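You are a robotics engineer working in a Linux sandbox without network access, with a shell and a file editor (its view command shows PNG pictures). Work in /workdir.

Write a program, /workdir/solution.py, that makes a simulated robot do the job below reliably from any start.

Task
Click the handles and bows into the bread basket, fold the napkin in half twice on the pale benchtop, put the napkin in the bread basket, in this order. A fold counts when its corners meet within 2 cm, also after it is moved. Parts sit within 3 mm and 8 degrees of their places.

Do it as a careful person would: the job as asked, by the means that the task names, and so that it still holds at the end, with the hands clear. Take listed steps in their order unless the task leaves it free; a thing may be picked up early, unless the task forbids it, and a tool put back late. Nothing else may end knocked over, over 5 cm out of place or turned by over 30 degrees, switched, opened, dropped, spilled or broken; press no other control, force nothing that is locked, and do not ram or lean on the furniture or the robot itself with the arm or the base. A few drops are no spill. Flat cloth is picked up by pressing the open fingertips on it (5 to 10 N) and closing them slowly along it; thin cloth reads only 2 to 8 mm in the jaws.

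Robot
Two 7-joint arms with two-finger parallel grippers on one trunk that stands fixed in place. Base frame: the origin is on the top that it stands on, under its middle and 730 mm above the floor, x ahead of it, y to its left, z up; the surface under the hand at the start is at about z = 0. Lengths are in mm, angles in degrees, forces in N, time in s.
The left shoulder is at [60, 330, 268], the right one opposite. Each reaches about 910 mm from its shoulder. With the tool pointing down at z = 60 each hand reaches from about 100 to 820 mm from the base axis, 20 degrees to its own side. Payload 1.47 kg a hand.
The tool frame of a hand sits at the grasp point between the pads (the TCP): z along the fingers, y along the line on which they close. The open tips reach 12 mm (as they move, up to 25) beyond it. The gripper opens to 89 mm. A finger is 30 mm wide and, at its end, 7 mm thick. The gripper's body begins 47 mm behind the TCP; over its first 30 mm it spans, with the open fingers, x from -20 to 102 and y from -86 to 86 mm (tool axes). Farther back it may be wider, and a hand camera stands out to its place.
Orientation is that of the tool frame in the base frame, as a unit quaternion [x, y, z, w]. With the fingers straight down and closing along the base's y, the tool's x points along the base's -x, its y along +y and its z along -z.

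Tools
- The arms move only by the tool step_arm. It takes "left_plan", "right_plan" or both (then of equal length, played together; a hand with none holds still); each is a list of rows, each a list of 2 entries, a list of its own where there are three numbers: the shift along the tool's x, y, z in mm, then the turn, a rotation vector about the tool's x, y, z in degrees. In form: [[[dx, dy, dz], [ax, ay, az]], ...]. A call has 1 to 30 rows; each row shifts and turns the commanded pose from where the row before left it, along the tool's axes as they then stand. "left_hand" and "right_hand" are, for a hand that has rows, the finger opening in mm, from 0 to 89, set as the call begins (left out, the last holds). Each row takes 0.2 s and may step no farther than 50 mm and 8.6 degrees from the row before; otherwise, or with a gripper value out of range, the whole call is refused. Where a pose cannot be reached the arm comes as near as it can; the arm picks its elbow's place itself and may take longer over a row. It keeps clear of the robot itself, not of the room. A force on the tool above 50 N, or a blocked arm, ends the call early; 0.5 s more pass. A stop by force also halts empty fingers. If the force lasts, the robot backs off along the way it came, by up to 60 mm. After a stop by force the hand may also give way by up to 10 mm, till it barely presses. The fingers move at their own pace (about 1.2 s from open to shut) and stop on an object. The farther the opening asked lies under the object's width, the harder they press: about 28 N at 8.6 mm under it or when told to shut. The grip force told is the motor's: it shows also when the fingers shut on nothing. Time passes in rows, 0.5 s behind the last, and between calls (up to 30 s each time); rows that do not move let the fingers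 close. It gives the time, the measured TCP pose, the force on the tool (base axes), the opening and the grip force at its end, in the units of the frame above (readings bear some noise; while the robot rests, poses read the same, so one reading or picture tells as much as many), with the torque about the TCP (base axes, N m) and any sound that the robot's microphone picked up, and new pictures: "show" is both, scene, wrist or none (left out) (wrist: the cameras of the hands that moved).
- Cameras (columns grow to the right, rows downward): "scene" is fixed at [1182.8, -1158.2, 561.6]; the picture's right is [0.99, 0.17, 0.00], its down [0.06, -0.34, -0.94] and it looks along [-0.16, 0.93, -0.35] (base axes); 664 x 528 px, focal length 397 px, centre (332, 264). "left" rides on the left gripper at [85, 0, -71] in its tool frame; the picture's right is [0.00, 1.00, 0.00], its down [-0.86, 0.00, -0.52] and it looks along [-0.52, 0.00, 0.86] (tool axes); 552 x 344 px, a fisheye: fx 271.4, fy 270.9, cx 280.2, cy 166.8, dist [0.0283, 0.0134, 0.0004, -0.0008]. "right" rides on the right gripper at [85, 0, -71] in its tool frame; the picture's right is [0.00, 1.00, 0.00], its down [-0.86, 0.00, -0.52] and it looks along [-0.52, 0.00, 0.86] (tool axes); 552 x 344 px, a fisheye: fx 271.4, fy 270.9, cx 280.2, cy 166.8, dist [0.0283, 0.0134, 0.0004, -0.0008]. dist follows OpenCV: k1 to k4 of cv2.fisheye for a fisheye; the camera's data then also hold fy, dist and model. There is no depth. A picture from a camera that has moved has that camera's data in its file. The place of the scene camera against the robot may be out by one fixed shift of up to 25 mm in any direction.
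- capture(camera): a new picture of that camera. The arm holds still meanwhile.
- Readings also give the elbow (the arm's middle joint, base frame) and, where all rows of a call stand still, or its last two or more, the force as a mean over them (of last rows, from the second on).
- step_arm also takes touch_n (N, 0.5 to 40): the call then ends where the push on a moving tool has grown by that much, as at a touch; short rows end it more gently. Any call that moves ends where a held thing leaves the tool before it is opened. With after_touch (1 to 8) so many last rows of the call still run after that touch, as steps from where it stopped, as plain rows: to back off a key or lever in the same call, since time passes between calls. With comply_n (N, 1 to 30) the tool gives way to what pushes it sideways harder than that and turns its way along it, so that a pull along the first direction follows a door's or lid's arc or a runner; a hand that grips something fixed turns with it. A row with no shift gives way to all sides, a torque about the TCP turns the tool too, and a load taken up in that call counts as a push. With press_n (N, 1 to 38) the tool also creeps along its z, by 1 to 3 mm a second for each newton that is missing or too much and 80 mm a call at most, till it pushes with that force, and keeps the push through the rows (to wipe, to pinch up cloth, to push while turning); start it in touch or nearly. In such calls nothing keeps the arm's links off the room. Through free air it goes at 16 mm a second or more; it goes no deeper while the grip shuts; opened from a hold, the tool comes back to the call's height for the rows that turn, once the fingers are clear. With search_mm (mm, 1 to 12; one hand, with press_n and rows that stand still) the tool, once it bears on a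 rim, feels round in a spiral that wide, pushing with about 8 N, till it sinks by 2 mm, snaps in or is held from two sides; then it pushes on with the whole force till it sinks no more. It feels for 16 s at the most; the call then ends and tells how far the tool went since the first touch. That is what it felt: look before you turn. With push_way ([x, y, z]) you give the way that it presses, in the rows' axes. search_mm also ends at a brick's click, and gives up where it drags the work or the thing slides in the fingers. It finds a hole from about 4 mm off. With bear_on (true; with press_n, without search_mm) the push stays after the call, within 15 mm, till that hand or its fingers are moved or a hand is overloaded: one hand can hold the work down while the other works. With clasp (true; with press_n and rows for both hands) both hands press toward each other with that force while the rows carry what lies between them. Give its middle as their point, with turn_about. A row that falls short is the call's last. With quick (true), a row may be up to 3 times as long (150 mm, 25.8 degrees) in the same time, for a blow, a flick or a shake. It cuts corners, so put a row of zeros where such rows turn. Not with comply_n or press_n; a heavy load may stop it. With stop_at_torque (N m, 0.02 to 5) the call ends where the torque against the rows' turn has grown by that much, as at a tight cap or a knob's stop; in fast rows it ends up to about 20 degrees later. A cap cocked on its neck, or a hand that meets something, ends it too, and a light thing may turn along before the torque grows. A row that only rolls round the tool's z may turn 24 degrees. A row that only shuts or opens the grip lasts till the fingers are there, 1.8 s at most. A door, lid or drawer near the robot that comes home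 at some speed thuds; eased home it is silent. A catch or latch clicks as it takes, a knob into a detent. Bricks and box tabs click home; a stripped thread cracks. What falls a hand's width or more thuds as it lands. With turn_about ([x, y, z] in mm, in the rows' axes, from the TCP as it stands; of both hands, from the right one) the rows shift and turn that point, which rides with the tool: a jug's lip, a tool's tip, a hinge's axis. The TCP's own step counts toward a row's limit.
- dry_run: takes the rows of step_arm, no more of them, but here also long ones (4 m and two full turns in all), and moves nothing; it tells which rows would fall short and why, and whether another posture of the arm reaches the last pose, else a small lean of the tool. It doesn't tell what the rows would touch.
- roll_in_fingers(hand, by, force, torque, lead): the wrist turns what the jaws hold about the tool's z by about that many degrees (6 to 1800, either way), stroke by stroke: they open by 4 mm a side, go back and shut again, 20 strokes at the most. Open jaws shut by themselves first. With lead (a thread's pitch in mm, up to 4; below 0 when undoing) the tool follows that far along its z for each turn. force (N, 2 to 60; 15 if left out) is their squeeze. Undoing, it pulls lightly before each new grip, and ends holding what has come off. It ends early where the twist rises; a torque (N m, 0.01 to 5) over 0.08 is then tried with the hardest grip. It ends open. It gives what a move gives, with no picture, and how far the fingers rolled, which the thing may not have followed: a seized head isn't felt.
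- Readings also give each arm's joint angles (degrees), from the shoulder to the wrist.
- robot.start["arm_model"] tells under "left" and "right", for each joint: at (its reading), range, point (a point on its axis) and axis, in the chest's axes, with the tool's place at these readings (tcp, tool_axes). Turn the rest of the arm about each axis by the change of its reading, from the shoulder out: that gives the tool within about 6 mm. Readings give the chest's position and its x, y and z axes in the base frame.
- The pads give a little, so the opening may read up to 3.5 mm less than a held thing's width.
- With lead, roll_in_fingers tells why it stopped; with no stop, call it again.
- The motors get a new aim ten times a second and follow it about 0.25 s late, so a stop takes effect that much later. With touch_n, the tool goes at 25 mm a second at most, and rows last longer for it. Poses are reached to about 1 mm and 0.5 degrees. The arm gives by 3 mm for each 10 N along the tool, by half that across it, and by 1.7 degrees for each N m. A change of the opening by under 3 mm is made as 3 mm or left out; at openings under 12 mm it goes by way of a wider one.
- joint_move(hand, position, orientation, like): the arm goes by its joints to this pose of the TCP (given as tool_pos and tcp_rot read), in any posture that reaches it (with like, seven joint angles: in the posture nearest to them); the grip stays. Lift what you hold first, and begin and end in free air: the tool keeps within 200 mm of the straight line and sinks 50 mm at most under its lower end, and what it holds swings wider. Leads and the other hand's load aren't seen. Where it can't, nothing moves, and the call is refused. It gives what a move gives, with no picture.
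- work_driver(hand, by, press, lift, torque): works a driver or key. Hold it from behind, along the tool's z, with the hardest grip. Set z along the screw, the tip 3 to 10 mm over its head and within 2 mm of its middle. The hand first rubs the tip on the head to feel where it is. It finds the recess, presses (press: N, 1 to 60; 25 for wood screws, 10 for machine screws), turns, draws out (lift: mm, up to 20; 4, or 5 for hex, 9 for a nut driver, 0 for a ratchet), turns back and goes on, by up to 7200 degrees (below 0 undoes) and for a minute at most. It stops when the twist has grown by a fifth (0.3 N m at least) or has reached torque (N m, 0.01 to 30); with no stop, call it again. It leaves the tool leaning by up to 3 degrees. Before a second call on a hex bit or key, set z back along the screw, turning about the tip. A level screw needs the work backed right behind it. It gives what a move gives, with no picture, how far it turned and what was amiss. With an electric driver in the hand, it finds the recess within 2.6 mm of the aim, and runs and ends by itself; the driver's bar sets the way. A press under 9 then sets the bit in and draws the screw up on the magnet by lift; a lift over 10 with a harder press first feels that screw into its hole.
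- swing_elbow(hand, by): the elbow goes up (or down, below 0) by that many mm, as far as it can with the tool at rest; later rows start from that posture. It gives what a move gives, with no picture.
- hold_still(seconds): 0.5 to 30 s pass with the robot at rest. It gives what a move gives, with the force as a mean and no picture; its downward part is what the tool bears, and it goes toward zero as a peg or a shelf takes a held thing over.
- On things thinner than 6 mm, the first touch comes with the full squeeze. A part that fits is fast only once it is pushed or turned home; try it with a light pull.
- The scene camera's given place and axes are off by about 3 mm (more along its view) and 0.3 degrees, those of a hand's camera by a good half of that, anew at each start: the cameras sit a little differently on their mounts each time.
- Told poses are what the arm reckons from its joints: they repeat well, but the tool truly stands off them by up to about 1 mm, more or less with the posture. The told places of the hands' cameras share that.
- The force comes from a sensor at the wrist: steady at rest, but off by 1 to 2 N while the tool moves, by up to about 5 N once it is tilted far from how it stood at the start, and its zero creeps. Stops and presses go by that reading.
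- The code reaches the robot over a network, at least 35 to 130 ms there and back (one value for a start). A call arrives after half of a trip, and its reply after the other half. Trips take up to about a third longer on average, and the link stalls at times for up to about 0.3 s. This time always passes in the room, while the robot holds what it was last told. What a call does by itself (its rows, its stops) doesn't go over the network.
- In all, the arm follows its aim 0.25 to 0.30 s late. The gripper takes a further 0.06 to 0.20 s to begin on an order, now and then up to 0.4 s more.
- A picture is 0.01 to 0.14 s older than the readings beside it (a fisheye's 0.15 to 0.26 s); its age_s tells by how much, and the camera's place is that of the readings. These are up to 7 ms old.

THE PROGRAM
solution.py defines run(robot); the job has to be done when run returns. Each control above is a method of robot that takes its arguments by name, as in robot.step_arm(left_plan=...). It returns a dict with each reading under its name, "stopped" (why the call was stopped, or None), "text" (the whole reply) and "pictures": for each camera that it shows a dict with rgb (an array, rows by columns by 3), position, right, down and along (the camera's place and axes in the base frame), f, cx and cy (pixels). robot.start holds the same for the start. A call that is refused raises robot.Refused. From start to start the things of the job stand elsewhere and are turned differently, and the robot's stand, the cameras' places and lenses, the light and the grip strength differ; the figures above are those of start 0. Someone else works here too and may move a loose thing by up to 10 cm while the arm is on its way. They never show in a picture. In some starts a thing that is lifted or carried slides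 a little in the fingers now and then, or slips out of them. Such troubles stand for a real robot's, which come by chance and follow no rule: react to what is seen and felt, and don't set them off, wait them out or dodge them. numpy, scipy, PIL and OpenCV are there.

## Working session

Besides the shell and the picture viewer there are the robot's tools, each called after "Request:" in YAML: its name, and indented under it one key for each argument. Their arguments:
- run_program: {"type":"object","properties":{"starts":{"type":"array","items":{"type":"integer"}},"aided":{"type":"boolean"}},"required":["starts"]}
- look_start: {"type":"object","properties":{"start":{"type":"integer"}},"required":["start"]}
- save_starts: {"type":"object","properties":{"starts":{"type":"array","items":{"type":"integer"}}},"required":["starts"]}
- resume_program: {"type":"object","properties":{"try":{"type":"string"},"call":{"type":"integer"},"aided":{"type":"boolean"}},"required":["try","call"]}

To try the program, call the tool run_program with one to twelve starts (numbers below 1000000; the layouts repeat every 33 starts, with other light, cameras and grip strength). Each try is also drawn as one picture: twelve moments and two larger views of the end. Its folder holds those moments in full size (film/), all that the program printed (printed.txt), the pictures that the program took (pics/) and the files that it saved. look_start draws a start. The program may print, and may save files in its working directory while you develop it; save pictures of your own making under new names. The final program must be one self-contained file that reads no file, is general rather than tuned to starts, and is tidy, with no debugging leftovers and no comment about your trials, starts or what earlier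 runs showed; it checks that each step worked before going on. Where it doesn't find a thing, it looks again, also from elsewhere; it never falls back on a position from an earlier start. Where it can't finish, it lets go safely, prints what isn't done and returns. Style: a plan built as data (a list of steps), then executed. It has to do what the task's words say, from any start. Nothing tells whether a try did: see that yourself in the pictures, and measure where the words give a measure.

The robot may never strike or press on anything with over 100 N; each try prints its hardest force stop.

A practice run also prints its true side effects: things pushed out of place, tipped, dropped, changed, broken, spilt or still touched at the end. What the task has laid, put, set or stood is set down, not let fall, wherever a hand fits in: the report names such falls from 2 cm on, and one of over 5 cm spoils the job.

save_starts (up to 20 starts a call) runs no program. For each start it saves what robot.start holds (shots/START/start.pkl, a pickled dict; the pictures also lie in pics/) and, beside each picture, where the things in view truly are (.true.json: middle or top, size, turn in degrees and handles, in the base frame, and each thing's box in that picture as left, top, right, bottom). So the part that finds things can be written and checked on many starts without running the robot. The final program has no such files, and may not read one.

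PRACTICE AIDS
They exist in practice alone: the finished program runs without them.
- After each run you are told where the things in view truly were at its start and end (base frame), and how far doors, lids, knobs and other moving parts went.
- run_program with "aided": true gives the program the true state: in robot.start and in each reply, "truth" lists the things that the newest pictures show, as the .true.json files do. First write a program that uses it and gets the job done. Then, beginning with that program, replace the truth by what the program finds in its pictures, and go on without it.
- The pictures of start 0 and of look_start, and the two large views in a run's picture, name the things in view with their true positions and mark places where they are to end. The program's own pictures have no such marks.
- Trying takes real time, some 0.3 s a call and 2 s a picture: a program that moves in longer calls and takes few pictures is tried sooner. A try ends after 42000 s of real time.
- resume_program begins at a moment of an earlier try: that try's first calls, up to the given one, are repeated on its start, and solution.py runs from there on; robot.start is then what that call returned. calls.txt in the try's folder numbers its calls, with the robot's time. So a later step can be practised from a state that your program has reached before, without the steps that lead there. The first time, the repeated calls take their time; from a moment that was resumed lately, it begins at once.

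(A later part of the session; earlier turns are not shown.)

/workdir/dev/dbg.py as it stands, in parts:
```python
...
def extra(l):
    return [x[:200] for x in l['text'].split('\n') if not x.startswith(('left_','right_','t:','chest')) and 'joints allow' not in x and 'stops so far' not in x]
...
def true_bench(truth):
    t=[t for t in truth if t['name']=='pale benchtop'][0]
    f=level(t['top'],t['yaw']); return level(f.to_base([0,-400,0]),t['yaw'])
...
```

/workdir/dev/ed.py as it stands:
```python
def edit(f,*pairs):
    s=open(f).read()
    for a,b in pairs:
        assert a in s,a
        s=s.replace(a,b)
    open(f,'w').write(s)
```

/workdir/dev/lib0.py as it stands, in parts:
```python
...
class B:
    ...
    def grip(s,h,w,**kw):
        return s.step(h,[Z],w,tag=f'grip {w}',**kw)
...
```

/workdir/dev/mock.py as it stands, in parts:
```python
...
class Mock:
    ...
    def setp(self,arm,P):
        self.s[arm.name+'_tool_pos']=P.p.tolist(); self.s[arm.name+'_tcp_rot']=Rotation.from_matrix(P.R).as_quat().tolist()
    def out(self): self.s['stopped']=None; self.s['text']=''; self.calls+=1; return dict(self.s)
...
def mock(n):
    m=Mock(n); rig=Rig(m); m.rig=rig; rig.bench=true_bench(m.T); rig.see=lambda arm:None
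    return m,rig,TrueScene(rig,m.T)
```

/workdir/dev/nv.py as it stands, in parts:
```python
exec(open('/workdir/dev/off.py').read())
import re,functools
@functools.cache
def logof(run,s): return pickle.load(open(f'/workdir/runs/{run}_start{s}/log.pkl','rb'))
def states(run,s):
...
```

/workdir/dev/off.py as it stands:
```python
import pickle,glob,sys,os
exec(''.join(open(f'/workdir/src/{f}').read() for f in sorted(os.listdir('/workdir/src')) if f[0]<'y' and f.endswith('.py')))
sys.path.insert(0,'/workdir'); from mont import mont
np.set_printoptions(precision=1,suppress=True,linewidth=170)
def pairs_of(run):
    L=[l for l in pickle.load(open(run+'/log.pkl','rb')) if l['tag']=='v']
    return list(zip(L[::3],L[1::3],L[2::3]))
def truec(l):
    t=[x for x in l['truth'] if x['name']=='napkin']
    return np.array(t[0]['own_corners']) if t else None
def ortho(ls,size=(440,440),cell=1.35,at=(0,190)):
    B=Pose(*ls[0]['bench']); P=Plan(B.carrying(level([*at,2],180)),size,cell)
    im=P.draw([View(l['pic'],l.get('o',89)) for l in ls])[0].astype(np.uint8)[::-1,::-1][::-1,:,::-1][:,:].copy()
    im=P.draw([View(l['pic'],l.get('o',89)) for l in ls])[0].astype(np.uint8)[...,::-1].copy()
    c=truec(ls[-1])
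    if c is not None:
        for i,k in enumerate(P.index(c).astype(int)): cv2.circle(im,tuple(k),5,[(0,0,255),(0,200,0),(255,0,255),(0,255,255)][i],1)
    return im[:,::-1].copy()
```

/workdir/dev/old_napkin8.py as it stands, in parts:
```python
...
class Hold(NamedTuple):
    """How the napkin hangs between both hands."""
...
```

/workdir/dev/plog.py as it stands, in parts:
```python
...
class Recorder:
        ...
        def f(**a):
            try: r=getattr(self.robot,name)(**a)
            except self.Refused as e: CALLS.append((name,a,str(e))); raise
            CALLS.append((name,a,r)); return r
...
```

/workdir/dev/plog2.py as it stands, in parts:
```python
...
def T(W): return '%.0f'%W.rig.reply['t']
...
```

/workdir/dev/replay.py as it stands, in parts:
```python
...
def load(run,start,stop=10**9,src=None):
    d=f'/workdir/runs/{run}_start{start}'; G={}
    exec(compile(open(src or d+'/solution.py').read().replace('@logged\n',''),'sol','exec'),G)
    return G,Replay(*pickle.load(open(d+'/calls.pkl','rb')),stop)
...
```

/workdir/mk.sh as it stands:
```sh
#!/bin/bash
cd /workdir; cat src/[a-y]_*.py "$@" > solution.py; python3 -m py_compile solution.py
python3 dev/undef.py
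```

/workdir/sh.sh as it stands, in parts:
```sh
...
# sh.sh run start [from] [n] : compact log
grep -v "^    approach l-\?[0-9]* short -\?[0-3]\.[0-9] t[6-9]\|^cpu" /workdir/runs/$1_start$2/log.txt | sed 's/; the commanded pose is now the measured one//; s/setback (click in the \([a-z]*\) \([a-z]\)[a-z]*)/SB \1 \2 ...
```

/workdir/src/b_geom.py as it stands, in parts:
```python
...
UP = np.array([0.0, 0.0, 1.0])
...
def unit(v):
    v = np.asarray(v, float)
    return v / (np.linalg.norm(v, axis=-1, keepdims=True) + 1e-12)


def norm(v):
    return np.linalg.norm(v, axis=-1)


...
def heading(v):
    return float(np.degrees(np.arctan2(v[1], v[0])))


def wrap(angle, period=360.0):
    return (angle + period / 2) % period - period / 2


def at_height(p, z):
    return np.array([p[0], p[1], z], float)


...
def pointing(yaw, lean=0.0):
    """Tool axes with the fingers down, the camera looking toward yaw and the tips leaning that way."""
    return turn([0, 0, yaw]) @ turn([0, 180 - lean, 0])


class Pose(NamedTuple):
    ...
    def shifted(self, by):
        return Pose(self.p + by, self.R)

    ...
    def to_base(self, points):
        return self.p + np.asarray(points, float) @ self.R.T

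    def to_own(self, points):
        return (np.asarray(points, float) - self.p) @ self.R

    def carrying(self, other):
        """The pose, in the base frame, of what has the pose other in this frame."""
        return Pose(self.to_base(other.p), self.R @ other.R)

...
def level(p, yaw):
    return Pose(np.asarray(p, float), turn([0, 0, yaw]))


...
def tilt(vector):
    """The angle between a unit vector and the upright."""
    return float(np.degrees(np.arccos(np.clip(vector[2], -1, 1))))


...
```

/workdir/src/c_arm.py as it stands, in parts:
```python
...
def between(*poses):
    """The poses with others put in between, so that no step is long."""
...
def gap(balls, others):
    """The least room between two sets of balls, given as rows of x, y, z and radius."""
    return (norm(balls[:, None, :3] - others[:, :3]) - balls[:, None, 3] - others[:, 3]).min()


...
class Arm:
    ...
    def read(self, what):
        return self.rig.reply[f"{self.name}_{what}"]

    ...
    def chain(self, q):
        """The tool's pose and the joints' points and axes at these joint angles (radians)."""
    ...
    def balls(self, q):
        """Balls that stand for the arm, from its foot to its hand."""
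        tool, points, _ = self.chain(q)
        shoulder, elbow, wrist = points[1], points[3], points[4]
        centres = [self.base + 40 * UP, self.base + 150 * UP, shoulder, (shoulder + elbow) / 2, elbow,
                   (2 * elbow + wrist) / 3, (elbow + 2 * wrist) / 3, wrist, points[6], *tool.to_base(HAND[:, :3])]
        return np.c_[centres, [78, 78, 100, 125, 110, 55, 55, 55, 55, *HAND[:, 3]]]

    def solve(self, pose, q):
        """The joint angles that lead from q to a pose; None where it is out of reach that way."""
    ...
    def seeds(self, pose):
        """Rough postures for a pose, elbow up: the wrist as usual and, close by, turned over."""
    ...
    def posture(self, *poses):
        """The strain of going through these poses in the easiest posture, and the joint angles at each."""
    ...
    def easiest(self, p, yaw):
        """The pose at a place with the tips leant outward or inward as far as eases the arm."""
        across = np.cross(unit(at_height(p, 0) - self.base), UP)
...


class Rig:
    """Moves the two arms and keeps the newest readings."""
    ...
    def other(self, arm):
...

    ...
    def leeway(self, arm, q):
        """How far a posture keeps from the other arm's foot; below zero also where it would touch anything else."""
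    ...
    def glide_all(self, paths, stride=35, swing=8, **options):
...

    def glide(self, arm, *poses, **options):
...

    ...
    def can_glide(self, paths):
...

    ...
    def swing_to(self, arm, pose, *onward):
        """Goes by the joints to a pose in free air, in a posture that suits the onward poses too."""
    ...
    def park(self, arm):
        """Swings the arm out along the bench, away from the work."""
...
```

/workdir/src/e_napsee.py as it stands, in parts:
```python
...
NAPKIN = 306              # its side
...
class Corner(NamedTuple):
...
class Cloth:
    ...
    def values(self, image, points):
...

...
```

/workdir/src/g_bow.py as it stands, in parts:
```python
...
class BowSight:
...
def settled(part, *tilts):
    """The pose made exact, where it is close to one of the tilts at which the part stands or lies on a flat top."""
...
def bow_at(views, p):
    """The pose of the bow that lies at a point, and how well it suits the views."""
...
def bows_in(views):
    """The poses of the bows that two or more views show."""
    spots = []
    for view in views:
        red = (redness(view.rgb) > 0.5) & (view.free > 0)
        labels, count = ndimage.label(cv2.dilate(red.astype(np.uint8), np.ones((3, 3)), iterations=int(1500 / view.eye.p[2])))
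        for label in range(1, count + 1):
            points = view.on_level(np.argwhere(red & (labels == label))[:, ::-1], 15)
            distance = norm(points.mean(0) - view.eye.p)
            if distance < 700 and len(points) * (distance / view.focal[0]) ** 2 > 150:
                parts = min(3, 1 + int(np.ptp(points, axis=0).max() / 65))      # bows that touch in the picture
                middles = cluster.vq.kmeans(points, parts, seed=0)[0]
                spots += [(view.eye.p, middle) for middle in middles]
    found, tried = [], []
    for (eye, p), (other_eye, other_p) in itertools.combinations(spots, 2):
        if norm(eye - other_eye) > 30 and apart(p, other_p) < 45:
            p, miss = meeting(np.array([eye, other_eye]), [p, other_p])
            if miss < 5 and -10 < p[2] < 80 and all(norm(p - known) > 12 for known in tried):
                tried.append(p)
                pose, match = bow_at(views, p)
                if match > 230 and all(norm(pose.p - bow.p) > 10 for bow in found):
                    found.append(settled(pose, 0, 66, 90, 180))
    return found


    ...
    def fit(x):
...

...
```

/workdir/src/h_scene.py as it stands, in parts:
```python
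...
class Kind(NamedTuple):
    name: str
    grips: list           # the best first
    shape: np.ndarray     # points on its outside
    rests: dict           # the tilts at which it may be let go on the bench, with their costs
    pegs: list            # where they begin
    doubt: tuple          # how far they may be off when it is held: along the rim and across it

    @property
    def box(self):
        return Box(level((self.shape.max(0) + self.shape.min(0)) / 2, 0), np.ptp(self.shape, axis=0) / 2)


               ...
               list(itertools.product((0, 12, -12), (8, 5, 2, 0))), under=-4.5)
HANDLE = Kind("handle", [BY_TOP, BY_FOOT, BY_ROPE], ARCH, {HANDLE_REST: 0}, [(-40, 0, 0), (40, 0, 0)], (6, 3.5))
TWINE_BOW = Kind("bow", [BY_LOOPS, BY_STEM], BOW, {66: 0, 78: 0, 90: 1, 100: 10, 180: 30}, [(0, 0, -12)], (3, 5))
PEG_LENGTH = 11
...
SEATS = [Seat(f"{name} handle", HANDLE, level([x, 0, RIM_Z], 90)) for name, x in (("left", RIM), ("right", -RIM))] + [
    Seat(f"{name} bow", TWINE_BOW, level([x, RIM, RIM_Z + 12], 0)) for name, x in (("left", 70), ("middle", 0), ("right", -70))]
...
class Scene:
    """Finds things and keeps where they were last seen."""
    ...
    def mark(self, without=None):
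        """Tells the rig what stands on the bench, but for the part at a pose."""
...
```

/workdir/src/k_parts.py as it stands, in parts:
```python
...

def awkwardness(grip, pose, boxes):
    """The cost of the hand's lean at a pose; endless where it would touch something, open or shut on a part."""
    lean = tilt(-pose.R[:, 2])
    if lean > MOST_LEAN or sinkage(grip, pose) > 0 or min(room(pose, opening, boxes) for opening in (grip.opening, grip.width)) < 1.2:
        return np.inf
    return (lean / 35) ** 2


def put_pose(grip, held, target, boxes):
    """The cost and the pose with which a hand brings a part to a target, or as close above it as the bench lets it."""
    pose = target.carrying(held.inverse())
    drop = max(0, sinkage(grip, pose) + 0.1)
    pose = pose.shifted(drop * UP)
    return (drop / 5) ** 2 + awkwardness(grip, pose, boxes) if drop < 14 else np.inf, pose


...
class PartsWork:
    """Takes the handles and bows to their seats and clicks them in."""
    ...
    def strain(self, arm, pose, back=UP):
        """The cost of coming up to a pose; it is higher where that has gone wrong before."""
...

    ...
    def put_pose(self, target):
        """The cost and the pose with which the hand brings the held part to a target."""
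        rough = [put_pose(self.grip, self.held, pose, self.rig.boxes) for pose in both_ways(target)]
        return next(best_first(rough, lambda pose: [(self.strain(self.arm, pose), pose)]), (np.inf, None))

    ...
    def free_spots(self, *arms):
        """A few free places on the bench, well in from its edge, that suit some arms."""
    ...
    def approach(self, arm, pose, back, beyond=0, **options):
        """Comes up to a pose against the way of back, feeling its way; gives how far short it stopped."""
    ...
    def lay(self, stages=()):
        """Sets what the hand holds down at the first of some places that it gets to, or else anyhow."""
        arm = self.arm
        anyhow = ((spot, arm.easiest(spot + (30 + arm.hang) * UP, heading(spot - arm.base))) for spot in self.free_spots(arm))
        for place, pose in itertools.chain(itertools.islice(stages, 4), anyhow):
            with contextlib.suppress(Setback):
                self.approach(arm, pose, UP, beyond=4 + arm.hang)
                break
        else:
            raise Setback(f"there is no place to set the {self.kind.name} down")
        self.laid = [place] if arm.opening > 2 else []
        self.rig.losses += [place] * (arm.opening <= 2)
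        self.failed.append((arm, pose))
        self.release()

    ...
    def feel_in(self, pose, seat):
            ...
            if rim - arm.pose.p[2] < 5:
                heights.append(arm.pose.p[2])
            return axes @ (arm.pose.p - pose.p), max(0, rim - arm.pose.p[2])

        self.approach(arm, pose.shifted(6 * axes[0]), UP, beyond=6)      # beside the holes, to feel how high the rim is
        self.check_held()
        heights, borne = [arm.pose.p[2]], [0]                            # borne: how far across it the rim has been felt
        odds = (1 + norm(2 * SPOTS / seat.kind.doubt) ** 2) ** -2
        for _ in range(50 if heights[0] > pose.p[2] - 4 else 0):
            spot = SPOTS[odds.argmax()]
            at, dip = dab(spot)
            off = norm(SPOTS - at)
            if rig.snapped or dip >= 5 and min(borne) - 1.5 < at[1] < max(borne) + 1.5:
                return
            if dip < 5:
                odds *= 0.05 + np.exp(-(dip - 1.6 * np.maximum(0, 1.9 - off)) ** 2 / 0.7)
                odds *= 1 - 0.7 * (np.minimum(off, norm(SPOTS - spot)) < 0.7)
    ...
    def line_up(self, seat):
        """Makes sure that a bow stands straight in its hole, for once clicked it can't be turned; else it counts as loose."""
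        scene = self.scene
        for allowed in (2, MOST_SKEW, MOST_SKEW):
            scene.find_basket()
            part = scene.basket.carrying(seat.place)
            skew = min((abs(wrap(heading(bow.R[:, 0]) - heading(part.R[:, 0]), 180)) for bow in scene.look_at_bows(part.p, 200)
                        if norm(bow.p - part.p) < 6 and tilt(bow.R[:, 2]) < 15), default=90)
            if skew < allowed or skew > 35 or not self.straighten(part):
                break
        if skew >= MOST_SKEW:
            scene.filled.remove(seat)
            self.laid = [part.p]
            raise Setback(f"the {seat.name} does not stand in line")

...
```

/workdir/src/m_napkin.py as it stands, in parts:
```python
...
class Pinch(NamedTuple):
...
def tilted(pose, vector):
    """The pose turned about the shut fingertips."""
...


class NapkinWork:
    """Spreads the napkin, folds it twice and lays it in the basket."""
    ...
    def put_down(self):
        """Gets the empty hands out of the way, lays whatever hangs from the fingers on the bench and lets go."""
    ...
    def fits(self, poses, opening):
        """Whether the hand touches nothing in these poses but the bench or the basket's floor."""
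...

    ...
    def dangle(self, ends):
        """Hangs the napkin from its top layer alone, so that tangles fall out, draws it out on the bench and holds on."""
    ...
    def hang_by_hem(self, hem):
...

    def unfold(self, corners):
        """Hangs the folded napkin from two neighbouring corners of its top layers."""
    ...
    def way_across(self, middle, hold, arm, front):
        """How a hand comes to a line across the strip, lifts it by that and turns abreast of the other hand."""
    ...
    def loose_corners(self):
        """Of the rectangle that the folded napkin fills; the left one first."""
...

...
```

```bash
cd /workdir && sed '/^NAPKIN/,$d' runs/119_start117/log.txt | sed 's/; the commanded pose is now the measured one//; s/setback (click in the \([a-z]*\) \([a-z]\)[a-z]*)/SB \1 \2/; s/done: click in the/DONE/' | uniq -c | sed 's/^ *1 //' | cut -c1-150 | sed -n 10,45p; for r in runs/10[4-7]_* runs/119_*; do grep -h "^END" $r/log.txt | grep -o "49\]y-\?[0-9]*" | sed 's/49\]y//' | awk -v r=$r '{if ($1>4||$1<-4) print r,$1}'; done; grep -h "^END" runs/10[4-7]_*/log.txt runs/119_*/log.txt| wc -l
```

```text
   pressed 25 208 True dz 0.2
DONE right handle
   see []
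  273 take loops r l-9 hold [-1,-2] o 37.3 t93(90) d[2.3,0.9,0.5] y-1 
   measure [-1.0,0.3,-1.3] t93(90) d[0.3,-1.3,-1.2] y-2 
   !! step_arm 287.4 stopped in row 9 (right hand): the force on the tool passed its limit at 50 N (the readings are from after the stop); the command
    approach l-22 short 1.1 t78
   laid [-520,240]
  323 take loops r l-50 hold [-6,1] o 38.4 t90(90) d[0.8,-0.2,1.6] y-1 firm
   measure [-1.0,-0.6,-0.9] t91(90) d[-1.0,-0.4,1.1] y0 firm
   measure [0.4,0.1,0.6] t61(58) d[-0.1,0.1,1.3] y0 firm
    approach l43 short 8.9 t0
   dabs 348 1 [0.4,0.7,2.0] o 46.7 basket [0.7,-0.5]y0.0
   see ['t101(0) d[17.3,-22.9,6.3] y62 Y-4', 't0(0) d[-1.4,-0.0,-0.4] y-3 Y-4']
    approach l-14 short -0.7 
   pressed 38 379 True z 87
DONE left bow
  417 take loops r l30 hold [16,7] o 38.0 t90(90) d[-0.6,0.5,-0.4] y0 
   measure [-0.4,-0.9,0.1] t89(90) d[-1.0,-0.0,-0.5] y0 
    approach l7 short -0.7 t66
   laid [-520,240]
  462 take loops r l-46 hold [-5,7] o 38.0 t66(66) d[1.0,0.4,0.0] y-0 firm
   measure [-0.7,0.1,-0.4] t68(66) d[-0.2,-0.6,-0.6] y0 firm
   measure [0.2,0.4,0.5] t40(38) d[0.2,-0.0,-0.4] y0 firm
    approach l22 short 9.5 t0
   dabs 486 1 [0.3,0.5,3.2] o 46.7 basket [1.6,-0.2]y0.3
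   see ['t0(0) d[-0.5,0.2,0.9] y1 Y-2']
   straightened 522
   see ['t0(0) d[-0.4,-0.2,1.6] y1 Y0']
    approach l0 short -0.7 
   pressed 38 551 True z 87
DONE middle bow
  591 take loops r l20 hold [10,7] o 38.0 t90(90) d[1.0,0.8,0.1] y0 
   measure [-0.6,-1.1,-0.3] t90(90) d[-0.4,0.7,-0.8] y-1 
    approach l-8 short -0.1 t66
   laid [-520,240]
runs/105_start117 -7
runs/119_start117 -10
31
```

```bash
cd /workdir && cat > /tmp/calls.py <<'E'
exec(open('/workdir/dev/off.py').read())
run,s,t0,t1=sys.argv[1],sys.argv[2],float(sys.argv[3]),float(sys.argv[4])
st,C=pickle.load(open(f'/workdir/runs/{run}_start{s}/calls.pkl','rb')); B=Pose(*[l for l in pickle.load(open(f'/workdir/runs/{run}_start{s}/log.pkl','rb')) if l['bench']][3]['bench'])
t=0
for i,(n,a,r) in enumerate(C):
    if isinstance(r,dict) and 't' in r: t=r['t']
    if t0<=t<=t1 and n not in('capture','dry_run'):
        if isinstance(r,str): print(i,n,'REFUSED',r[:100]); continue
        hs=[h for h in('left','right') if h+'_plan' in a or a.get('hand')==h]
        o=f'{i} {t:.1f} {n} '+str({k:v for k,v in a.items() if k in('touch_n','press_n','left_hand','right_hand')})
        for h in hs:
            R=Rotation.from_quat(r[h+'_tcp_rot']).as_matrix()
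            o+=f" {h[0]}{B.to_own(r[h+'_tool_pos']).round(1).tolist()} lean{tilt(-R[:,2]):.0f} yaw{wrap(heading(R[:,1])-heading(B.R[:,0])):.1f} F{np.round(r[h+'_ft_force']).astype(int).tolist()} o{r[h+'_opening']}"
            if len(sys.argv)>5: o+=f" q{np.round(r[h+'_joint angles']).astype(int).tolist()}"
        print(o.replace(', ',',').replace("'",''),(r['stopped'] or '')[:70])
E
python3 /tmp/calls.py 119 117 272 300 q; python3 /tmp/calls.py 119 117 365 384
```

```text
159 273.2 step_arm {} r[-200.7,141.0,190.2] lean9 yaw107.5 F[0,0,0] o37.3 q[-3,-23,0,146,-10,61,74] 
161 275.8 joint_move {} r[-272.6,220.1,188.0] lean4 yaw133.3 F[0,0,0] o37.3 q[-25,-35,0,154,-2,65,23] 
162 279.2 joint_move {} r[-522.9,246.6,190.2] lean22 yaw-151.8 F[0,0,0] o37.3 q[-66,-4,-4,129,25,60,-111] 
164 280.7 step_arm {} r[-522.2,246.6,114.9] lean22 yaw-151.6 F[0,0,0] o36.8 q[-64,4,-4,134,30,49,-118] 
165 284.1 step_arm {touch_n: 6} r[-522.7,246.5,54.7] lean21 yaw-151.7 F[0,0,0] o36.8 q[-64,12,-3,135,35,41,-124] 
166 285.1 step_arm {} r[-522.8,246.6,54.7] lean22 yaw-151.6 F[0,0,0] o36.8 q[-64,12,-3,135,36,41,-125] 
167 287.4 step_arm {touch_n: 3} r[-524.2,246.3,35.5] lean21 yaw-151.6 F[-1,0,0] o38.0 q[-68,15,0,134,36,38,-126] stopped in row 9 (right hand): the force on the tool passed its limit 
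168 289.1 step_arm {right_hand: 58.0} r[-524.8,245.9,36.0] lean21 yaw-151.6 F[0,0,0] o57.5 q[-68,15,1,135,36,38,-126] 
169 290.7 step_arm {} r[-528.9,254.1,60.1] lean21 yaw-151.6 F[0,0,0] o57.5 q[-68,12,-1,134,34,42,-124] 
170 292.3 step_arm {} r[-529.7,254.6,189.7] lean21 yaw-151.6 F[0,0,0] o57.5 q[-67,-3,-4,128,24,60,-113] 
171 294.7 joint_move {} r[-449.7,244.3,190.1] lean3 yaw-180.0 F[0,0,0] o57.5 q[-55,-19,0,143,3,54,-57] 
172 296.1 step_arm {right_hand: 0.0} r[-450.1,245.1,117.5] lean3 yaw180.0 F[0,0,0] o0.0 q[-54,-10,-1,149,3,40,-57] 
174 297.9 step_arm {right_hand: 0.0} r[-590.9,244.2,117.2] lean3 yaw-180.0 F[0,0,0] o0.0 q[-58,11,-7,123,6,45,-69] 
176 299.4 step_arm {right_hand: 0.0} r[-519.0,314.0,117.4] lean3 yaw180.0 F[0,0,0] o0.0 q[-59,-5,-10,143,3,41,-71] 
220 365.4 step_arm {right_hand: 0.0} r[385.7,349.2,175.5] lean27 yaw150.1 F[0,0,0] o0.0 
222 368.7 joint_move {} r[379.1,332.5,190.2] lean14 yaw-179.5 F[0,0,0] o0.0 
224 370.2 step_arm {right_hand: 0.0} r[378.5,332.0,119.0] lean14 yaw-179.5 F[0,0,0] o0.0 
225 371.4 step_arm {touch_n: 6} r[379.8,332.4,109.3] lean14 yaw-179.5 F[0,0,0] o0.0 
226 372.4 step_arm {} r[379.9,332.4,109.5] lean14 yaw-179.5 F[0,0,0] o0.0 
227 375.0 step_arm {touch_n: 3} r[379.9,332.6,88.6] lean14 yaw-179.6 F[0,0,0] o0.0 stopped in row 10 (right hand): the force on the tool changed by as mu
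228 377.8 step_arm {press_n: 22} r[380.4,332.7,87.0] lean15 yaw-179.6 F[0,-2,21] o0.0 
229 379.4 step_arm {press_n: 2} r[377.2,333.5,87.1] lean14 yaw180.0 F[1,1,3] o0.0 
230 380.9 step_arm {} r[375.4,333.4,188.4] lean14 yaw-180.0 F[-1,0,0] o0.0 
```

```bash
cd /workdir && python3 - <<'E'
import glob,re
for d in sorted(glob.glob('runs/10[4-7]_*')+glob.glob('runs/119_*')):
    try: T=open(d+'/log.txt').read()
    except: continue
    m=re.search(r'^END.*',T,re.M)
    if not m: continue
    fin={round(int(a)/70):int(y) for a,y in re.findall(r"\[(-?\d+),11\d,49\]y(-?\d+)",m[0])}
    out=[]
    for nm,k in(('left',1),('middle',0),('right',-1)):
        seg=T.split(f'done: click in the {nm} bow')[0]
        ys=re.findall(r"\(0\) d\S+ y\S+ Y(-?\d+)",seg); ap=re.findall(r'approach l(-?\d+) short \S+ \n\s+pressed',seg)
        if ys and ap and k in fin: out.append(f'l{ap[-1]}:{ys[-1]}>{fin[k]}')
    print(d[5:],int(d.split('start')[1])%33,*out,end=' | ')
E
```

```text
104_start100 1 | 104_start103 4 | 104_start113 14 | 104_start117 18 | 104_start129 30 | 104_start136 4 | 104_start142 10 | 104_start149 17 | 104_start152 20 | 104_start99 0 | 105_start100 1 | 105_start117 18 | 106_start169 4 | 106_start179 14 | 106_start183 18 | 107_start172 7 l0:0>0 l14:-1>-1 l14:0>0 | 107_start182 17 l14:0>1 l28:0>0 l28:1>1 | 107_start185 20 l28:-1>-1 l28:-1>-1 l0:0>0 | 107_start187 22 l14:0>0 l28:-1>-1 l28:0>0 | 107_start194 29 l14:0>0 l28:0>0 l28:-3>-3 | 107_start195 30 l0:0>0 l0:-1>-1 l14:0>0 | 107_start197 32 l28:0>0 l28:0>0 l0:0>0 | 119_start108 9 l0:-2>-2 l14:0>0 l14:-1>-1 | 119_start113 14 l0:-1>0 l0:0>1 l14:1>1 | 119_start116 17 l14:1>2 l28:1>1 l28:1>1 | 119_start117 18 l-14:-4>-10 l0:0>0 l0:0>0 | 119_start118 19 l14:-2>-2 l28:-1>-1 l28:0>0 | 119_start119 20 l28:1>1 l28:0>0 l0:1>1 | 119_start122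 23 l0:0>0 l14:0>0 l14:-2>-2 | 119_start132 0 l0:0>0 l14:1>1 l14:1>1 | 119_start136 4 l-14:1>1 l0:0>0 l0:0>1 | 
```

```bash
cd /workdir && python3 - <<'E'
exec(open('/workdir/dev/ed.py').read())
edit('src/k_parts.py',
("if norm(bow.p - part.p) < 6 and tilt(bow.R[:, 2]) < 15)","if norm(bow.p - part.p) < 6 and tilt(bow.R[:, 2]) < 25)"),
('''def awkwardness(grip, pose, boxes):
    """The cost of the hand's lean at a pose; endless where it would touch something, open or shut on a part."""''',
'''def awkwardness(grip, pose, boxes, spare=1.2):
    """The cost of the hand's lean at a pose; endless where it has no room to spare, open or shut on a part."""'''),
("for opening in (grip.opening, grip.width)) < 1.2:","for opening in (grip.opening, grip.width)) < spare:"),
("def put_pose(grip, held, target, boxes):","def put_pose(grip, held, target, boxes, spare=1.2):"),
("awkwardness(grip, pose, boxes) if drop < 14","awkwardness(grip, pose, boxes, spare) if drop < 14"),
("rough = [put_pose(self.grip, self.held, pose, self.rig.boxes) for pose","rough = [put_pose(self.grip, self.held, pose, self.rig.boxes, spare=0.2) for pose"),
("for _ in range(50 if heights[0] > pose.p[2] - 4 else 0):","for _ in range(seat.kind.dabs if heights[0] > pose.p[2] - 4 else 0):"),
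('''        """Sets what the hand holds down at the first of some places that it gets to, or else anyhow."""
        arm = self.arm
        anyhow = ((spot, arm.easiest(spot + (30 + arm.hang) * UP, heading(spot - arm.base))) for spot in self.free_spots(arm))
        for place, pose in itertools.chain(itertools.islice(stages, 4), anyhow):
            with contextlib.suppress(Setback):
                self.approach(arm, pose, UP, beyond=4 + arm.hang)
''','''        """Sets what the hand holds down at the first of some places that it gets to, or else anyhow.

        A handle that hangs on the shut fingers is brought down aslant, so that it comes to lie."""
        arm = self.arm
        anyhow = ((spot, arm.easiest(spot + (30 + arm.hang) * UP, heading(spot - arm.base))) for spot in self.free_spots(arm))
        for place, pose in itertools.chain(itertools.islice(stages, 4), anyhow):
            with contextlib.suppress(Setback):
                self.approach(arm, pose, UP + 0.7 * at_height(pose.R[:, 1], 0) * (arm.opening <= 2), beyond=4 + arm.hang)
'''))
edit('src/h_scene.py',
("    doubt: tuple          # how far they may be off when it is held: along the rim and across it\n","    doubt: tuple          # how far they may be off when it is held: along the rim and across it\n    dabs: int             # how often their holes are felt for before it is taken anew\n"),
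("(6, 3.5))","(7, 3.5), 120)"),("[(0, 0, -12)], (3, 5))","[(0, 0, -12)], (3, 5), 50)"))
edit('src/g_bow.py',
('''                pose, match = bow_at(views, p)
                if match > 230 and all(norm(pose.p - bow.p) > 10 for bow in found):
                    found.append(settled(pose, 0, 66, 90, 180))
    return found
''','''                fits.append(bow_at(views, p))
    for pose, match in sorted(fits, key=lambda fit: -fit[1]):
        if match > 230 and all(norm(pose.p - bow.p) > 35 for bow in found):
            found.append(settled(pose, 0, 66, 90, 180))
    return found
'''),("    found, tried = [], []\n","    tried, fits, found = [], [], []\n"))
E
cat > /tmp/t1.py <<'E'
exec(open('/workdir/dev/mock.py').read())
for n in (18,4,0,14,17,20):
  m,rig,ts=mock(n); sc=Scene(rig); sc.board,sc.basket=ts.board,ts.basket; sc.filled=list(SEATS); sc.racked=[]; W=PartsWork(sc)
  for seat in SEATS[2:]:
    part=sc.basket.carrying(seat.place); sc.mark(without=part); top=part.p+5.8*UP; o=[]
    for arm,q in itertools.product(rig.arms,range(4)):
        pose=Pose(top+25*UP,pointing(heading(part.R[:,0])+90*q)); s=W.strain(arm,pose)
        R=arm.easiest(top+25*UP,heading(part.R[:,0])+90*q).R; s2=W.strain(arm,Pose(top+25*UP,R))+tilt(-R[:,2])/3
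        if np.isfinite(s2): o.append(f'{arm.name[0]}{q} v{s:.1f} l{tilt(-R[:,2]):.0f}:{s2:.1f}')
    print(n,seat.name[0],*o,sep=' | ')
E
python3 /tmp/t1.py
```

```text
18 | l | l0 v5.2 l28:11.3 | l1 v5.2 l28:11.3 | l2 v4.6 l28:12.2 | l3 v4.6 l28:12.3 | r0 v7.5 l14:7.9 | r1 v5.3 l14:6.6 | r2 v13.9 l14:19.1 | r3 vinf l14:13.1
18 | m | l0 v4.3 l28:10.3 | l1 v4.3 l28:10.3 | l2 v5.0 l28:11.7 | l3 v5.0 l28:11.0 | r0 v2.3 l0:2.3 | r1 v0.1 l0:0.1 | r2 v1.2 l0:1.2 | r3 v0.4 l0:0.4
18 | r | l0 v2.3 l14:5.6 | l1 v2.3 l14:5.7 | l2 v3.9 l14:7.3 | l3 v2.8 l14:6.2 | r0 v2.4 l0:2.4 | r1 v0.4 l0:0.4 | r2 v0.3 l0:0.3 | r3 v0.7 l0:0.7
4 | l | l0 v4.7 l28:11.0 | l1 v5.7 l28:10.9 | l2 v4.4 l28:11.4 | r0 v3.7 l14:7.5 | r1 v1.3 l14:5.2 | r2 v1.5 l14:6.1 | r3 vinf l42:21.5
4 | m | l0 v4.4 l28:10.3 | l1 v4.4 l28:10.3 | l2 v4.9 l28:11.1 | l3 v4.9 l28:11.5 | r0 v2.0 l0:2.0 | r1 v0.1 l0:0.1 | r2 v0.0 l0:0.0 | r3 v1.3 l0:1.3
4 | r | l0 v2.7 l14:5.9 | l1 v2.7 l14:5.9 | l2 v3.8 l14:7.0 | l3 v3.5 l14:6.7 | r0 v1.9 l0:1.9 | r1 v0.1 l0:0.1 | r2 v0.0 l0:0.0 | r3 v0.5 l0:0.5
0 | l | r1 v0.5 l14:4.8
0 | m | l0 v1.7 l14:5.3 | l1 v2.5 l14:6.1 | l2 v3.0 l14:6.6 | l3 vinf l28:9.5 | r0 v1.8 l14:5.8 | r1 v1.0 l14:5.0 | r2 v1.0 l14:5.0
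0 | r | l0 v0.7 l14:4.9 | l1 v1.4 l14:5.5 | l2 v2.2 l14:6.4 | l3 v0.8 l14:4.9 | r0 v2.2 l14:5.9 | r1 v1.7 l14:5.3 | r2 v1.7 l14:5.4 | r3 v3.3 l14:6.9
14 | l | l0 v5.6 l28:11.0 | l1 v4.7 l28:11.1 | l3 v4.5 l28:11.5 | r0 v4.4 l0:4.4 | r1 v2.1 l14:6.3 | r2 vinf l42:17.2 | r3 v2.3 l14:6.5
14 | m | l0 v3.4 l28:10.0 | l1 v3.4 l28:10.1 | l2 v5.4 l28:12.1 | l3 v3.8 l28:10.4 | r0 v2.7 l0:2.7 | r1 v0.4 l0:0.4 | r2 v0.3 l0:0.3 | r3 v0.6 l0:0.6
14 | r | l0 v1.6 l14:5.3 | l1 v1.7 l14:5.4 | l2 v3.8 l14:7.5 | l3 vinf l14:5.6 | r0 v3.3 l14:7.3 | r1 v1.0 l14:5.1 | r2 v0.9 l14:4.9 | r3 vinf l14:5.3
17 | l | l0 v3.6 l14:7.1 | l1 v1.9 l14:5.4 | l2 v1.8 l14:5.4 | l3 v2.3 l14:5.9
17 | m | l0 v5.1 l28:11.5 | l1 v3.7 l28:10.1 | l2 v3.6 l28:10.1 | l3 v4.3 l28:10.7
17 | r | l0 v4.4 l28:12.0 | l1 v5.0 l28:11.0 | l2 v5.1 l28:11.0 | l3 v4.4 l28:11.9
20 | l | l0 vinf l28:12.7 | l1 vinf l28:12.5 | l2 vinf l28:12.8 | r1 vinf l42:31.5
20 | m | l0 v5.3 l28:11.8 | l1 v5.7 l28:11.8 | l2 v4.9 l28:12.5 | l3 vinf l28:13.1 | r0 v16.3 l42:19.4 | r1 v14.1 l42:18.6 | r3 vinf l42:21.8
20 | r | l0 v5.2 l28:10.7 | l1 v4.9 l28:10.7 | l2 v4.4 l28:11.9 | l3 v4.4 l28:11.5 | r0 v2.3 l0:2.3 | r1 v0.1 l0:0.1 | r2 v5.9 l0:5.9 | r3 v1.9 l0:1.9
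```

```bash
cd /workdir && cat > dev/mocknap.py <<'E'
import sys,time
exec(open('/workdir/dev/mock.py').read())
class Fake:
    def __init__(s,pose,size): s.pose,s.size=pose,np.array(size,float); s.middle=pose.p; s.cover=s.size.prod()/NAPKIN**2
    def rectangle(s,yaw):
        k=round(wrap(yaw-heading(s.pose.R[:,0]))/90); return level(s.pose.p,heading(s.pose.R[:,0])+90*k),(s.size[::-1] if k%2 else s.size)
    def halfway(s,p,yaw): q=s.pose.to_own(p); return s.pose.to_base([0,q[1],0])
    def centre_line_end(s,a,b): return a.p+22*unit(b.p-a.p)+153*s.pose.R[:,1]
    def pinch_near(s,p): return Pinch(p,heading(s.pose.R[:,0]))
def stage(name,f,m):
    t=time.process_time(); t0=m.s['t']
    try: f(); r='ok'
    except Setback as e: r='SETBACK '+str(e)
    print(f'  {name} {r} c{time.process_time()-t:.0f} s{m.s["t"]-t0:.0f}',end='')
for n in map(int,sys.argv[1:]):
    m,rig,scene=mock(n); B=rig.bench; N=NapkinWork(scene); rig.flip_cost=6; print('layout',n,end='')
    tp=N.take_pair; N.take_pair=lambda *a,**k:(h:=tp(*a,**k),print(' [hold',round(h.span),list(h.facings.values()),end=']'))[0]
    sq=B.carrying(level([0,160,0],0)); N.cloth=Fake(sq,(306,306))
    N.hem=tuple(Corner(sq.to_base([x,-153,0]),scene.yaw+a,0,1) for x,a in((153,135),(-153,45)))
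    stage('hem',lambda:N.hang_by_hem(N.hem),m)
    stage('fold1',N.fold_once,m)
    strip=N.cloth=Fake(B.carrying(level([8,98,0],0)),(316,160))
    stage('unfold1',lambda:N.unfold(N.loose_corners()),m)
    stage('fold2',N.fold_again,m); loose=N.loose; print(' loose',round(wrap(loose-scene.yaw)),end='')
    N.cloth=Fake(B.carrying(level([0,98,0],0)),(160,160))
    stage('unfold2',lambda:N.unfold(N.loose_corners()),m)
    N.look=lambda *a:None; N.loose=loose
    stage('basket',N.put_in_basket,m); print([a.name for a in rig.arms if not a.parked],end='')
    N.cloth=Fake(scene.basket,(160,160))
    stage('dangle',lambda:(N.dangle([]),N.put_down()),m); print()
E
timeout 580 python3 dev/mocknap.py 0 4 14 17 18 20
```

```text
layout 0 [hold 274 [0, 0]]  hem ok c0 s40 [hold 262 [0, 0]]  fold1 ok c0 s42 [hold 284 [0, 0]]  unfold1 ok c0 s42  fold2 ok c0 s41 loose -45  unfold2 SETBACK no hand can take the napkin where it lies c0 s0  basket ok c0 s29['right']  dangle ok c1 s28
layout 4 [hold 274 [0, -180]]  hem ok c0 s40 [hold 262 [0, -180]]  fold1 ok c0 s42 [hold 284 [0, -180]]  unfold1 ok c0 s42  fold2 SETBACK the two hands do not get at the strip c0 s0Traceback (most recent call last):
  File "/workdir/dev/mocknap.py", line 24, in <module>
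    stage('fold2',N.fold_again,m); loose=N.loose; print(' loose',round(wrap(loose-scene.yaw)),end='')
                                                                            ~~~~~^~~~~~~~~~
TypeError: unsupported operand type(s) for -: 'NoneType' and 'float'
```

```bash
cd /workdir && cat > /tmp/t2.py <<'E'
exec(open('/workdir/dev/mock.py').read())
for n in (0,4,14,17,18,20):
    m,rig,scene=mock(n); B=rig.bench; N=NapkinWork(scene); rig.flip_cost=6
    hold=Hold({N.left:180,N.right:0},137); mid=B.carrying(level([8,98,0],0))
    for front in rig.arms:
        paths={a:N.way_across(mid,hold,a,front) for a in rig.arms}
        print(n,front.name,'tot %.1f'%rig.strain(paths),[(a.name[0],round(a.strain(*p),1),[round(a.strain(x),1) for x in p[:6]]) for a,p in paths.items()])
        st={a:a.posture(*p)[1] for a,p in paths.items()}
        if all(s is not None for s in st.values()):
            print('     gaps',[round(gap(N.left.balls(a),N.right.balls(b))) for a,b in zip(st[N.left],st[N.right])],[np.degrees([q[6] for q in s]).round().astype(int).tolist() for s in st.values()])
E
python3 /tmp/t2.py | sed 's/np.float64//g'; sed -n '/def ways_across/,/def put_in_basket/p' dev/old_napkin8.py
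```

```text
0 left tot 5.7 [('l', (3.0), [(0.1), (0.1), (0.1), (0.1), (0.7), (3.0)]), ('r', (2.8), [(1.9), (2.6), (2.7), (2.5), (0.6), (0.1)])]
     gaps [157, 27, 27, 27, 27, 27, 27, 27, 27, 27, 27] [[73, 78, 78, 78, 124, 169, 154, 151, 159, 165, 165], [156, 169, 169, 169, 119, 73, 76, 76, 74, 71, 70]]
0 right tot inf [('l', (5.4), [(0.2), (0.2), (0.2), (0.2), (1.0), (3.0)]), ('r', (0.3), [(0.0), (0.0), (0.0), (0.0), (0.0), (0.1)])]
     gaps [81, -25, -22, -33, 17, 27, 27, 27, 27, 27, 27] [[-85, -88, -88, -88, -135, -169, -169, -164, -155, -138, -135], [-17, -8, -8, -8, 31, 72, 75, 75, 73, 70, 69]]
4 left tot inf [('l', (1.1), [(0.0), (0.1), (0.0), (0.2), (0.2), (0.9)]), ('r', inf, [(2.8), (1.8), (2.2), (1.6), (2.2), (0.5)])]
4 right tot inf [('l', inf, [(1.0), (0.8), (0.8), (0.8), (3.1), (0.9)]), ('r', (1.5), [(0.0), (0.0), (0.0), (0.0), (0.1), (0.5)])]
14 left tot inf [('l', (1.6), [(0.0), (0.1), (0.1), (0.3), (0.3), (1.4)]), ('r', (13.0), [(5.6), (4.5), (5.8), (3.1), (2.8), (1.0)])]
     gaps [117, -58, -21, -55, -19, 10, 22, 17, 12, 6, 6] [[48, 55, 55, 55, 99, 146, 137, 137, 142, 150, 152], [19, 57, 85, 60, 23, -21, -36, -31, -23, -7, -2]]
14 right tot inf [('l', inf, [(0.6), (0.5), (0.5), (0.5), (2.1), (1.4)]), ('r', (4.6), [(0.3), (0.5), (0.9), (0.2), (0.4), (1.0)])]
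17 left tot inf [('l', (3.0), [(0.1), (0.2), (0.4), (0.1), (0.2), (0.6)]), ('r', inf, [(0.6), (0.6), (0.6), (0.6), (2.3), (1.3)])]
17 right tot inf [('l', (13.2), [(4.5), (3.9), (5.0), (3.0), (2.0), (0.6)]), ('r', (2.4), [(0.1), (1.5), (1.2), (0.2), (0.6), (1.3)])]
     gaps [124, -62, -38, -21, 4, 26, 27, 27, 21, 11, 8] [[11, 56, 75, 30, -10, -42, -47, -43, -35, -20, -16], [46, 53, 53, 46, 96, 142, 135, 135, 139, 146, 147]]
18 left tot inf [('l', (1.3), [(0.0), (0.1), (0.1), (0.2), (0.2), (1.1)]), ('r', (13.2), [(4.1), (2.8), (3.6), (2.1), (2.4), (0.6)])]
     gaps [112, -41, -30, -69, -12, 21, 27, 23, 16, 7, 6] [[41, 49, 49, 49, 92, 139, 131, 131, 135, 143, 144], [27, 75, 89, 53, 1, -37, -42, -38, -29, -13, -8]]
18 right tot inf [('l', inf, [(0.8), (0.6), (0.6), (0.6), (2.5), (1.1)]), ('r', (2.8), [(0.1), (0.1), (0.2), (0.0), (0.1), (0.6)])]
20 left tot inf [('l', (1.3), [(0.0), (0.0), (0.0), (0.0), (0.2), (0.9)]), ('r', inf, [(2.6), (1.5), (2.0), (1.3), (2.7), (0.7)])]
20 right tot inf [('l', inf, [(1.2), (0.8), (0.8), (0.8), (2.1), (0.9)]), ('r', (2.1), [(0.0), (0.0), (0.0), (0.0), (0.1), (0.7)])]
    def ways_across(self, middle, span, front):
        """The ways in which both hands, one in front, can lift the strip by a line across it and lay it down lengthwise."""
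        def ways(option):
            about, twist, shift = option
            ahead = turned(middle, [0, 0, about])
            paths, line = {}, ahead.carrying(level([shift, 0, 0], twist))
            for arm in self.rig.arms:
                side = 1 if (arm is front) == (about > 0) else -1
                grip = Pose(np.array([-LANDING_GAIN / 2, side * span / 2, tip_depth(40)]), pointing(-90 * side))
                pose = ahead.carrying(grip)
                aloft = [pose.lifted_to(195), *drawn_along(line, grip, FOLDING_AGAIN)]
                paths[arm] = [pose.shifted(100 * arm.side * middle.R[:, 0] + 20 * pose.R[:, 0]).lifted_to(LOW_TRAVEL_Z), pose.lifted_to(85), pose,
                              *(stop if arm.strain(stop) < 8 else self.eased(arm, stop, stop.R[:, 0]) for stop in aloft)]
            return [(self.rig.strain(paths), (paths, line))] if all(self.fits(path, 36) for path in paths.values()) else []

        options = [(abs(twist) / 20 + abs(shift) / 50, (about, twist, shift))
                   for about, twist, shift in itertools.product((0, 180), (0, 25, -25), (0, 45, -45))]
        return [found for _, found in itertools.islice(best_first(options, ways), 6)]

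    def stand_across(self, middle, span):
        """Brings both hands to either side of a line across the strip; gives a way on that the robot can take."""
        rig = self.rig
        for front, back in itertools.permutations(rig.arms):
            ways = self.ways_across(middle, span, front)
            first = ways[0][0] if ways else None
            with contextlib.suppress(Setback):
                if first and rig.try_travel(front, first[front][0], onward=first[front]):
                    rig.reach(front, first[front][0])
                    rig.swing_to(back, *first[back])
                    for paths, line in ways:
                        if rig.can_glide(paths):
                            return paths, line
        raise OutOfReach("the two hands do not get at the strip")

    def fold_again(self):
        """The same across the middle of the strip."""
        rig = self.rig
        strip, size = self.cloth.rectangle(self.scene.yaw)
        hems, crease = (self.cloth.halfway(strip.to_base([0, side * (size[1] / 2 - 25), 0]), heading(strip.R[:, 0])) for side in (-1, 1))
        middle = level(at_height((hems + crease) / 2, 0), heading(crease - hems) - 90)
        paths, line = self.stand_across(middle, size[1] - 23)
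        rig.glide_all({arm: [path[1], path[2].lifted_to(45)] for arm, path in paths.items()}, opening=40)
        self.pinch_both_layers({arm: path[2] for arm, path in paths.items()})
        self.lay({arm: path[3:] for arm, path in paths.items()}, 3)
        rig.glide_all({arm: [arm.pose.shifted(70 * arm.side * middle.R[:, 0]).lifted_to(LOW_TRAVEL_Z)] for arm in paths})
        self.scene.napkin_at, self.nose = line.to_base([20, 0, 0]), heading(line.R[:, 0])
        self.loose = heading(-line.R[:, 0] - np.sign(line.R[:, 1] @ middle.R[:, 1]) * line.R[:, 1])

    def put_in_basket(self):
```

```bash
cd /workdir && cat > /tmp/t3.py <<'E'
exec(open('/workdir/dev/mock.py').read())
for n,f in ((4,0),(4,1),(14,0),(14,1),(17,0),(20,0)):
    m,rig,scene=mock(n); B=rig.bench; N=NapkinWork(scene); rig.flip_cost=6
    hold=Hold({N.left:180,N.right:0},137); mid=B.carrying(level([8,98,0],0)); front=rig.arms[f]; back=rig.other(front)
    p=N.way_across(mid,hold,back,front); print(n,'back',back.name,B.to_own(back.base).round())
    q=next(back.seeds(p[0]))
    for pose in between(*p)[:9]:
        q=back.solve(pose,q)
        if q is None: print('   none',B.to_own(pose.p).round()); break
        print('  ',B.to_own(pose.p).round(),round(tilt(-pose.R[:,2])),np.degrees(q).round().astype(int),round(rig.leeway(back,q)))
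E
python3 /tmp/t3.py | sed 's/np.float64//g'
```

```text
4 back right [-210.  510.    0.]
   [-92. 186. 150.] 0 [  20  -18    0  149    0   49 -160] 458
   [  8. 166.  85.] 0 [  31    2    1  141    0   37 -148] 388
   [  8. 166.  24.] 0 [  31   12    1  142   -1   26 -147] 402
   [  8. 166. 110.] 0 [  31   -1    1  140    0   41 -148] 384
   [  8. 166. 195.] 0 [  31  -10    1  133    0   57 -148] 378
   [-40. 146. 200.] 0 [ 105  -39  -69  131  -39   70 -169] 442
   none [-68.  90. 200.]
4 back left [450. 510.   0.]
   [108. 186. 150.] 0 [  47    6    0  124    0   50 -133] 266
   [  8. 166.  85.] 0 [  52   27    0  106    0   47 -128] 221
   [  8. 166.  24.] 0 [  52   33    0  107    0   40 -128] 231
   [  8. 166. 110.] 0 [  52   25    0  105    0   51 -128] 214
   [  8. 166. 195.] 0 [  52   19    0   99    0   63 -128] 206
   [ 56. 146. 200.] 0 [  14   17   38  104  -12   63 -169] 281
   none [ 68.  90. 200.]
14 back right [-110.  410.    0.]
   [-92. 186. 150.] 0 [  14  -50  -10  169   -9   61 -168] 515
   [  8. 166.  85.] 0 [  33  -25   -8  167   -6   38 -150] 438
   [  8. 166.  24.] 0 [  33   -9   -9  169   -4   20 -151] 447
   [  8. 166. 110.] 0 [  33  -30   -9  166   -6   44 -149] 434
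   [  8. 166. 195.] 0 [  35  -40   -8  156   -6   63 -149] 428
   [-40. 146. 200.] 0 [  78  -65  -50  152  -44   85 -168] 481
   none [-68.  90. 200.]
14 back left [550. 410.   0.]
   [108. 186. 150.] 0 [  63   10    0  118    0   52 -117] 127
   [  8. 166.  85.] 0 [  66   33    0   96    0   51 -114] 88
   [  8. 166.  24.] 0 [  66   39    0   97    0   44 -114] 92
   [  8. 166. 110.] 0 [  66   31    0   95    0   54 -114] 80
   [  8. 166. 195.] 0 [  66   26    0   88    0   66 -114] 65
   [ 56. 146. 200.] 0 [  61   18    1   98    0   64 -163] 143
   none [ 68.  90. 200.]
17 back right [-560.  460.    0.]
   [-92. 186. 150.] 0 [  60   18    0  107    0   55 -120] 139
   [  8. 166.  85.] 0 [  63   41    0   82    0   57 -117] 118
   [  8. 166.  24.] 0 [  63   47    0   83    0   50 -117] 123
   [  8. 166. 110.] 0 [  63   40    0   80    0   60 -117] 109
   [  8. 166. 195.] 0 [  63   36    0   73    0   72 -117] 96
   [-40. 146. 200.] 0 [  58   28    1   84   -1   68 -166] 177
   none [-68.  90. 200.]
20 back right [-260.  460.    0.]
   [-92. 186. 150.] 0 [  32  -23    0  153    0   50 -148] 393
   [  8. 166.  85.] 0 [  41    1    1  143    0   37 -138] 321
   [  8. 166.  24.] 0 [  41   10    1  144   -1   25 -137] 334
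   [  8. 166. 110.] 0 [  41   -3    1  142    0   41 -138] 316
   [  8. 166. 195.] 0 [  41  -11    1  135    0   57 -138] 309
   [-40. 146. 200.] 0 [  96  -27  -56  136  -25   63 -169] 371
   none [-68.  90. 200.]
```

```bash
cd /workdir && cat > dev/q6.py <<'E'
@guarded
def run(robot):
    rig=Rig(robot); rig.bench=B=true_bench(robot.start['truth']); L,R=rig.arms
    for tl in (0,5):
        pl=B.carrying(Pose(np.array([100.,90,230]),pointing(180))); pr=B.carrying(Pose(np.array([-100.,90,230]),pointing(180)))
        pl=tilted(pl,tl*B.R[:,1])
        if not tl:
            rig.park(R); rig.swing_to(L,pl); rig.swing_to(R,pr.shifted(-80*B.R[:,0]))
        rig.glide_all({L:[pl],R:[pr]},opening=40)
        print('lean',B.R.T@L.pose.R[:,2],'cam',B.R.T@R.pose.R[:,0])
        for span in (150,140,134,128,120,110):
            print(span,rig.can_glide({R:[pr.shifted((200-span)*B.R[:,0])]}),end='; ')
        s=rig.glide(R,pr.shifted(90*B.R[:,0]),stride=2,touch_n=3)
        print('span',B.to_own(L.pose.to_base([0,0,24]))-B.to_own(R.pose.to_base([0,0,24])),s,extra(rig.reply),R.force,L.force)
        robot.capture(camera='scene'); robot.capture(camera='left')
        rig.glide(R,pr)
E
./mk.sh dev/dbg.py dev/q6.py
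```

```text
checked
DUPLICATE BENCH_EDGES
DUPLICATE LOOP
SHADOWED Rig /workdir/dev/dbg.py
```

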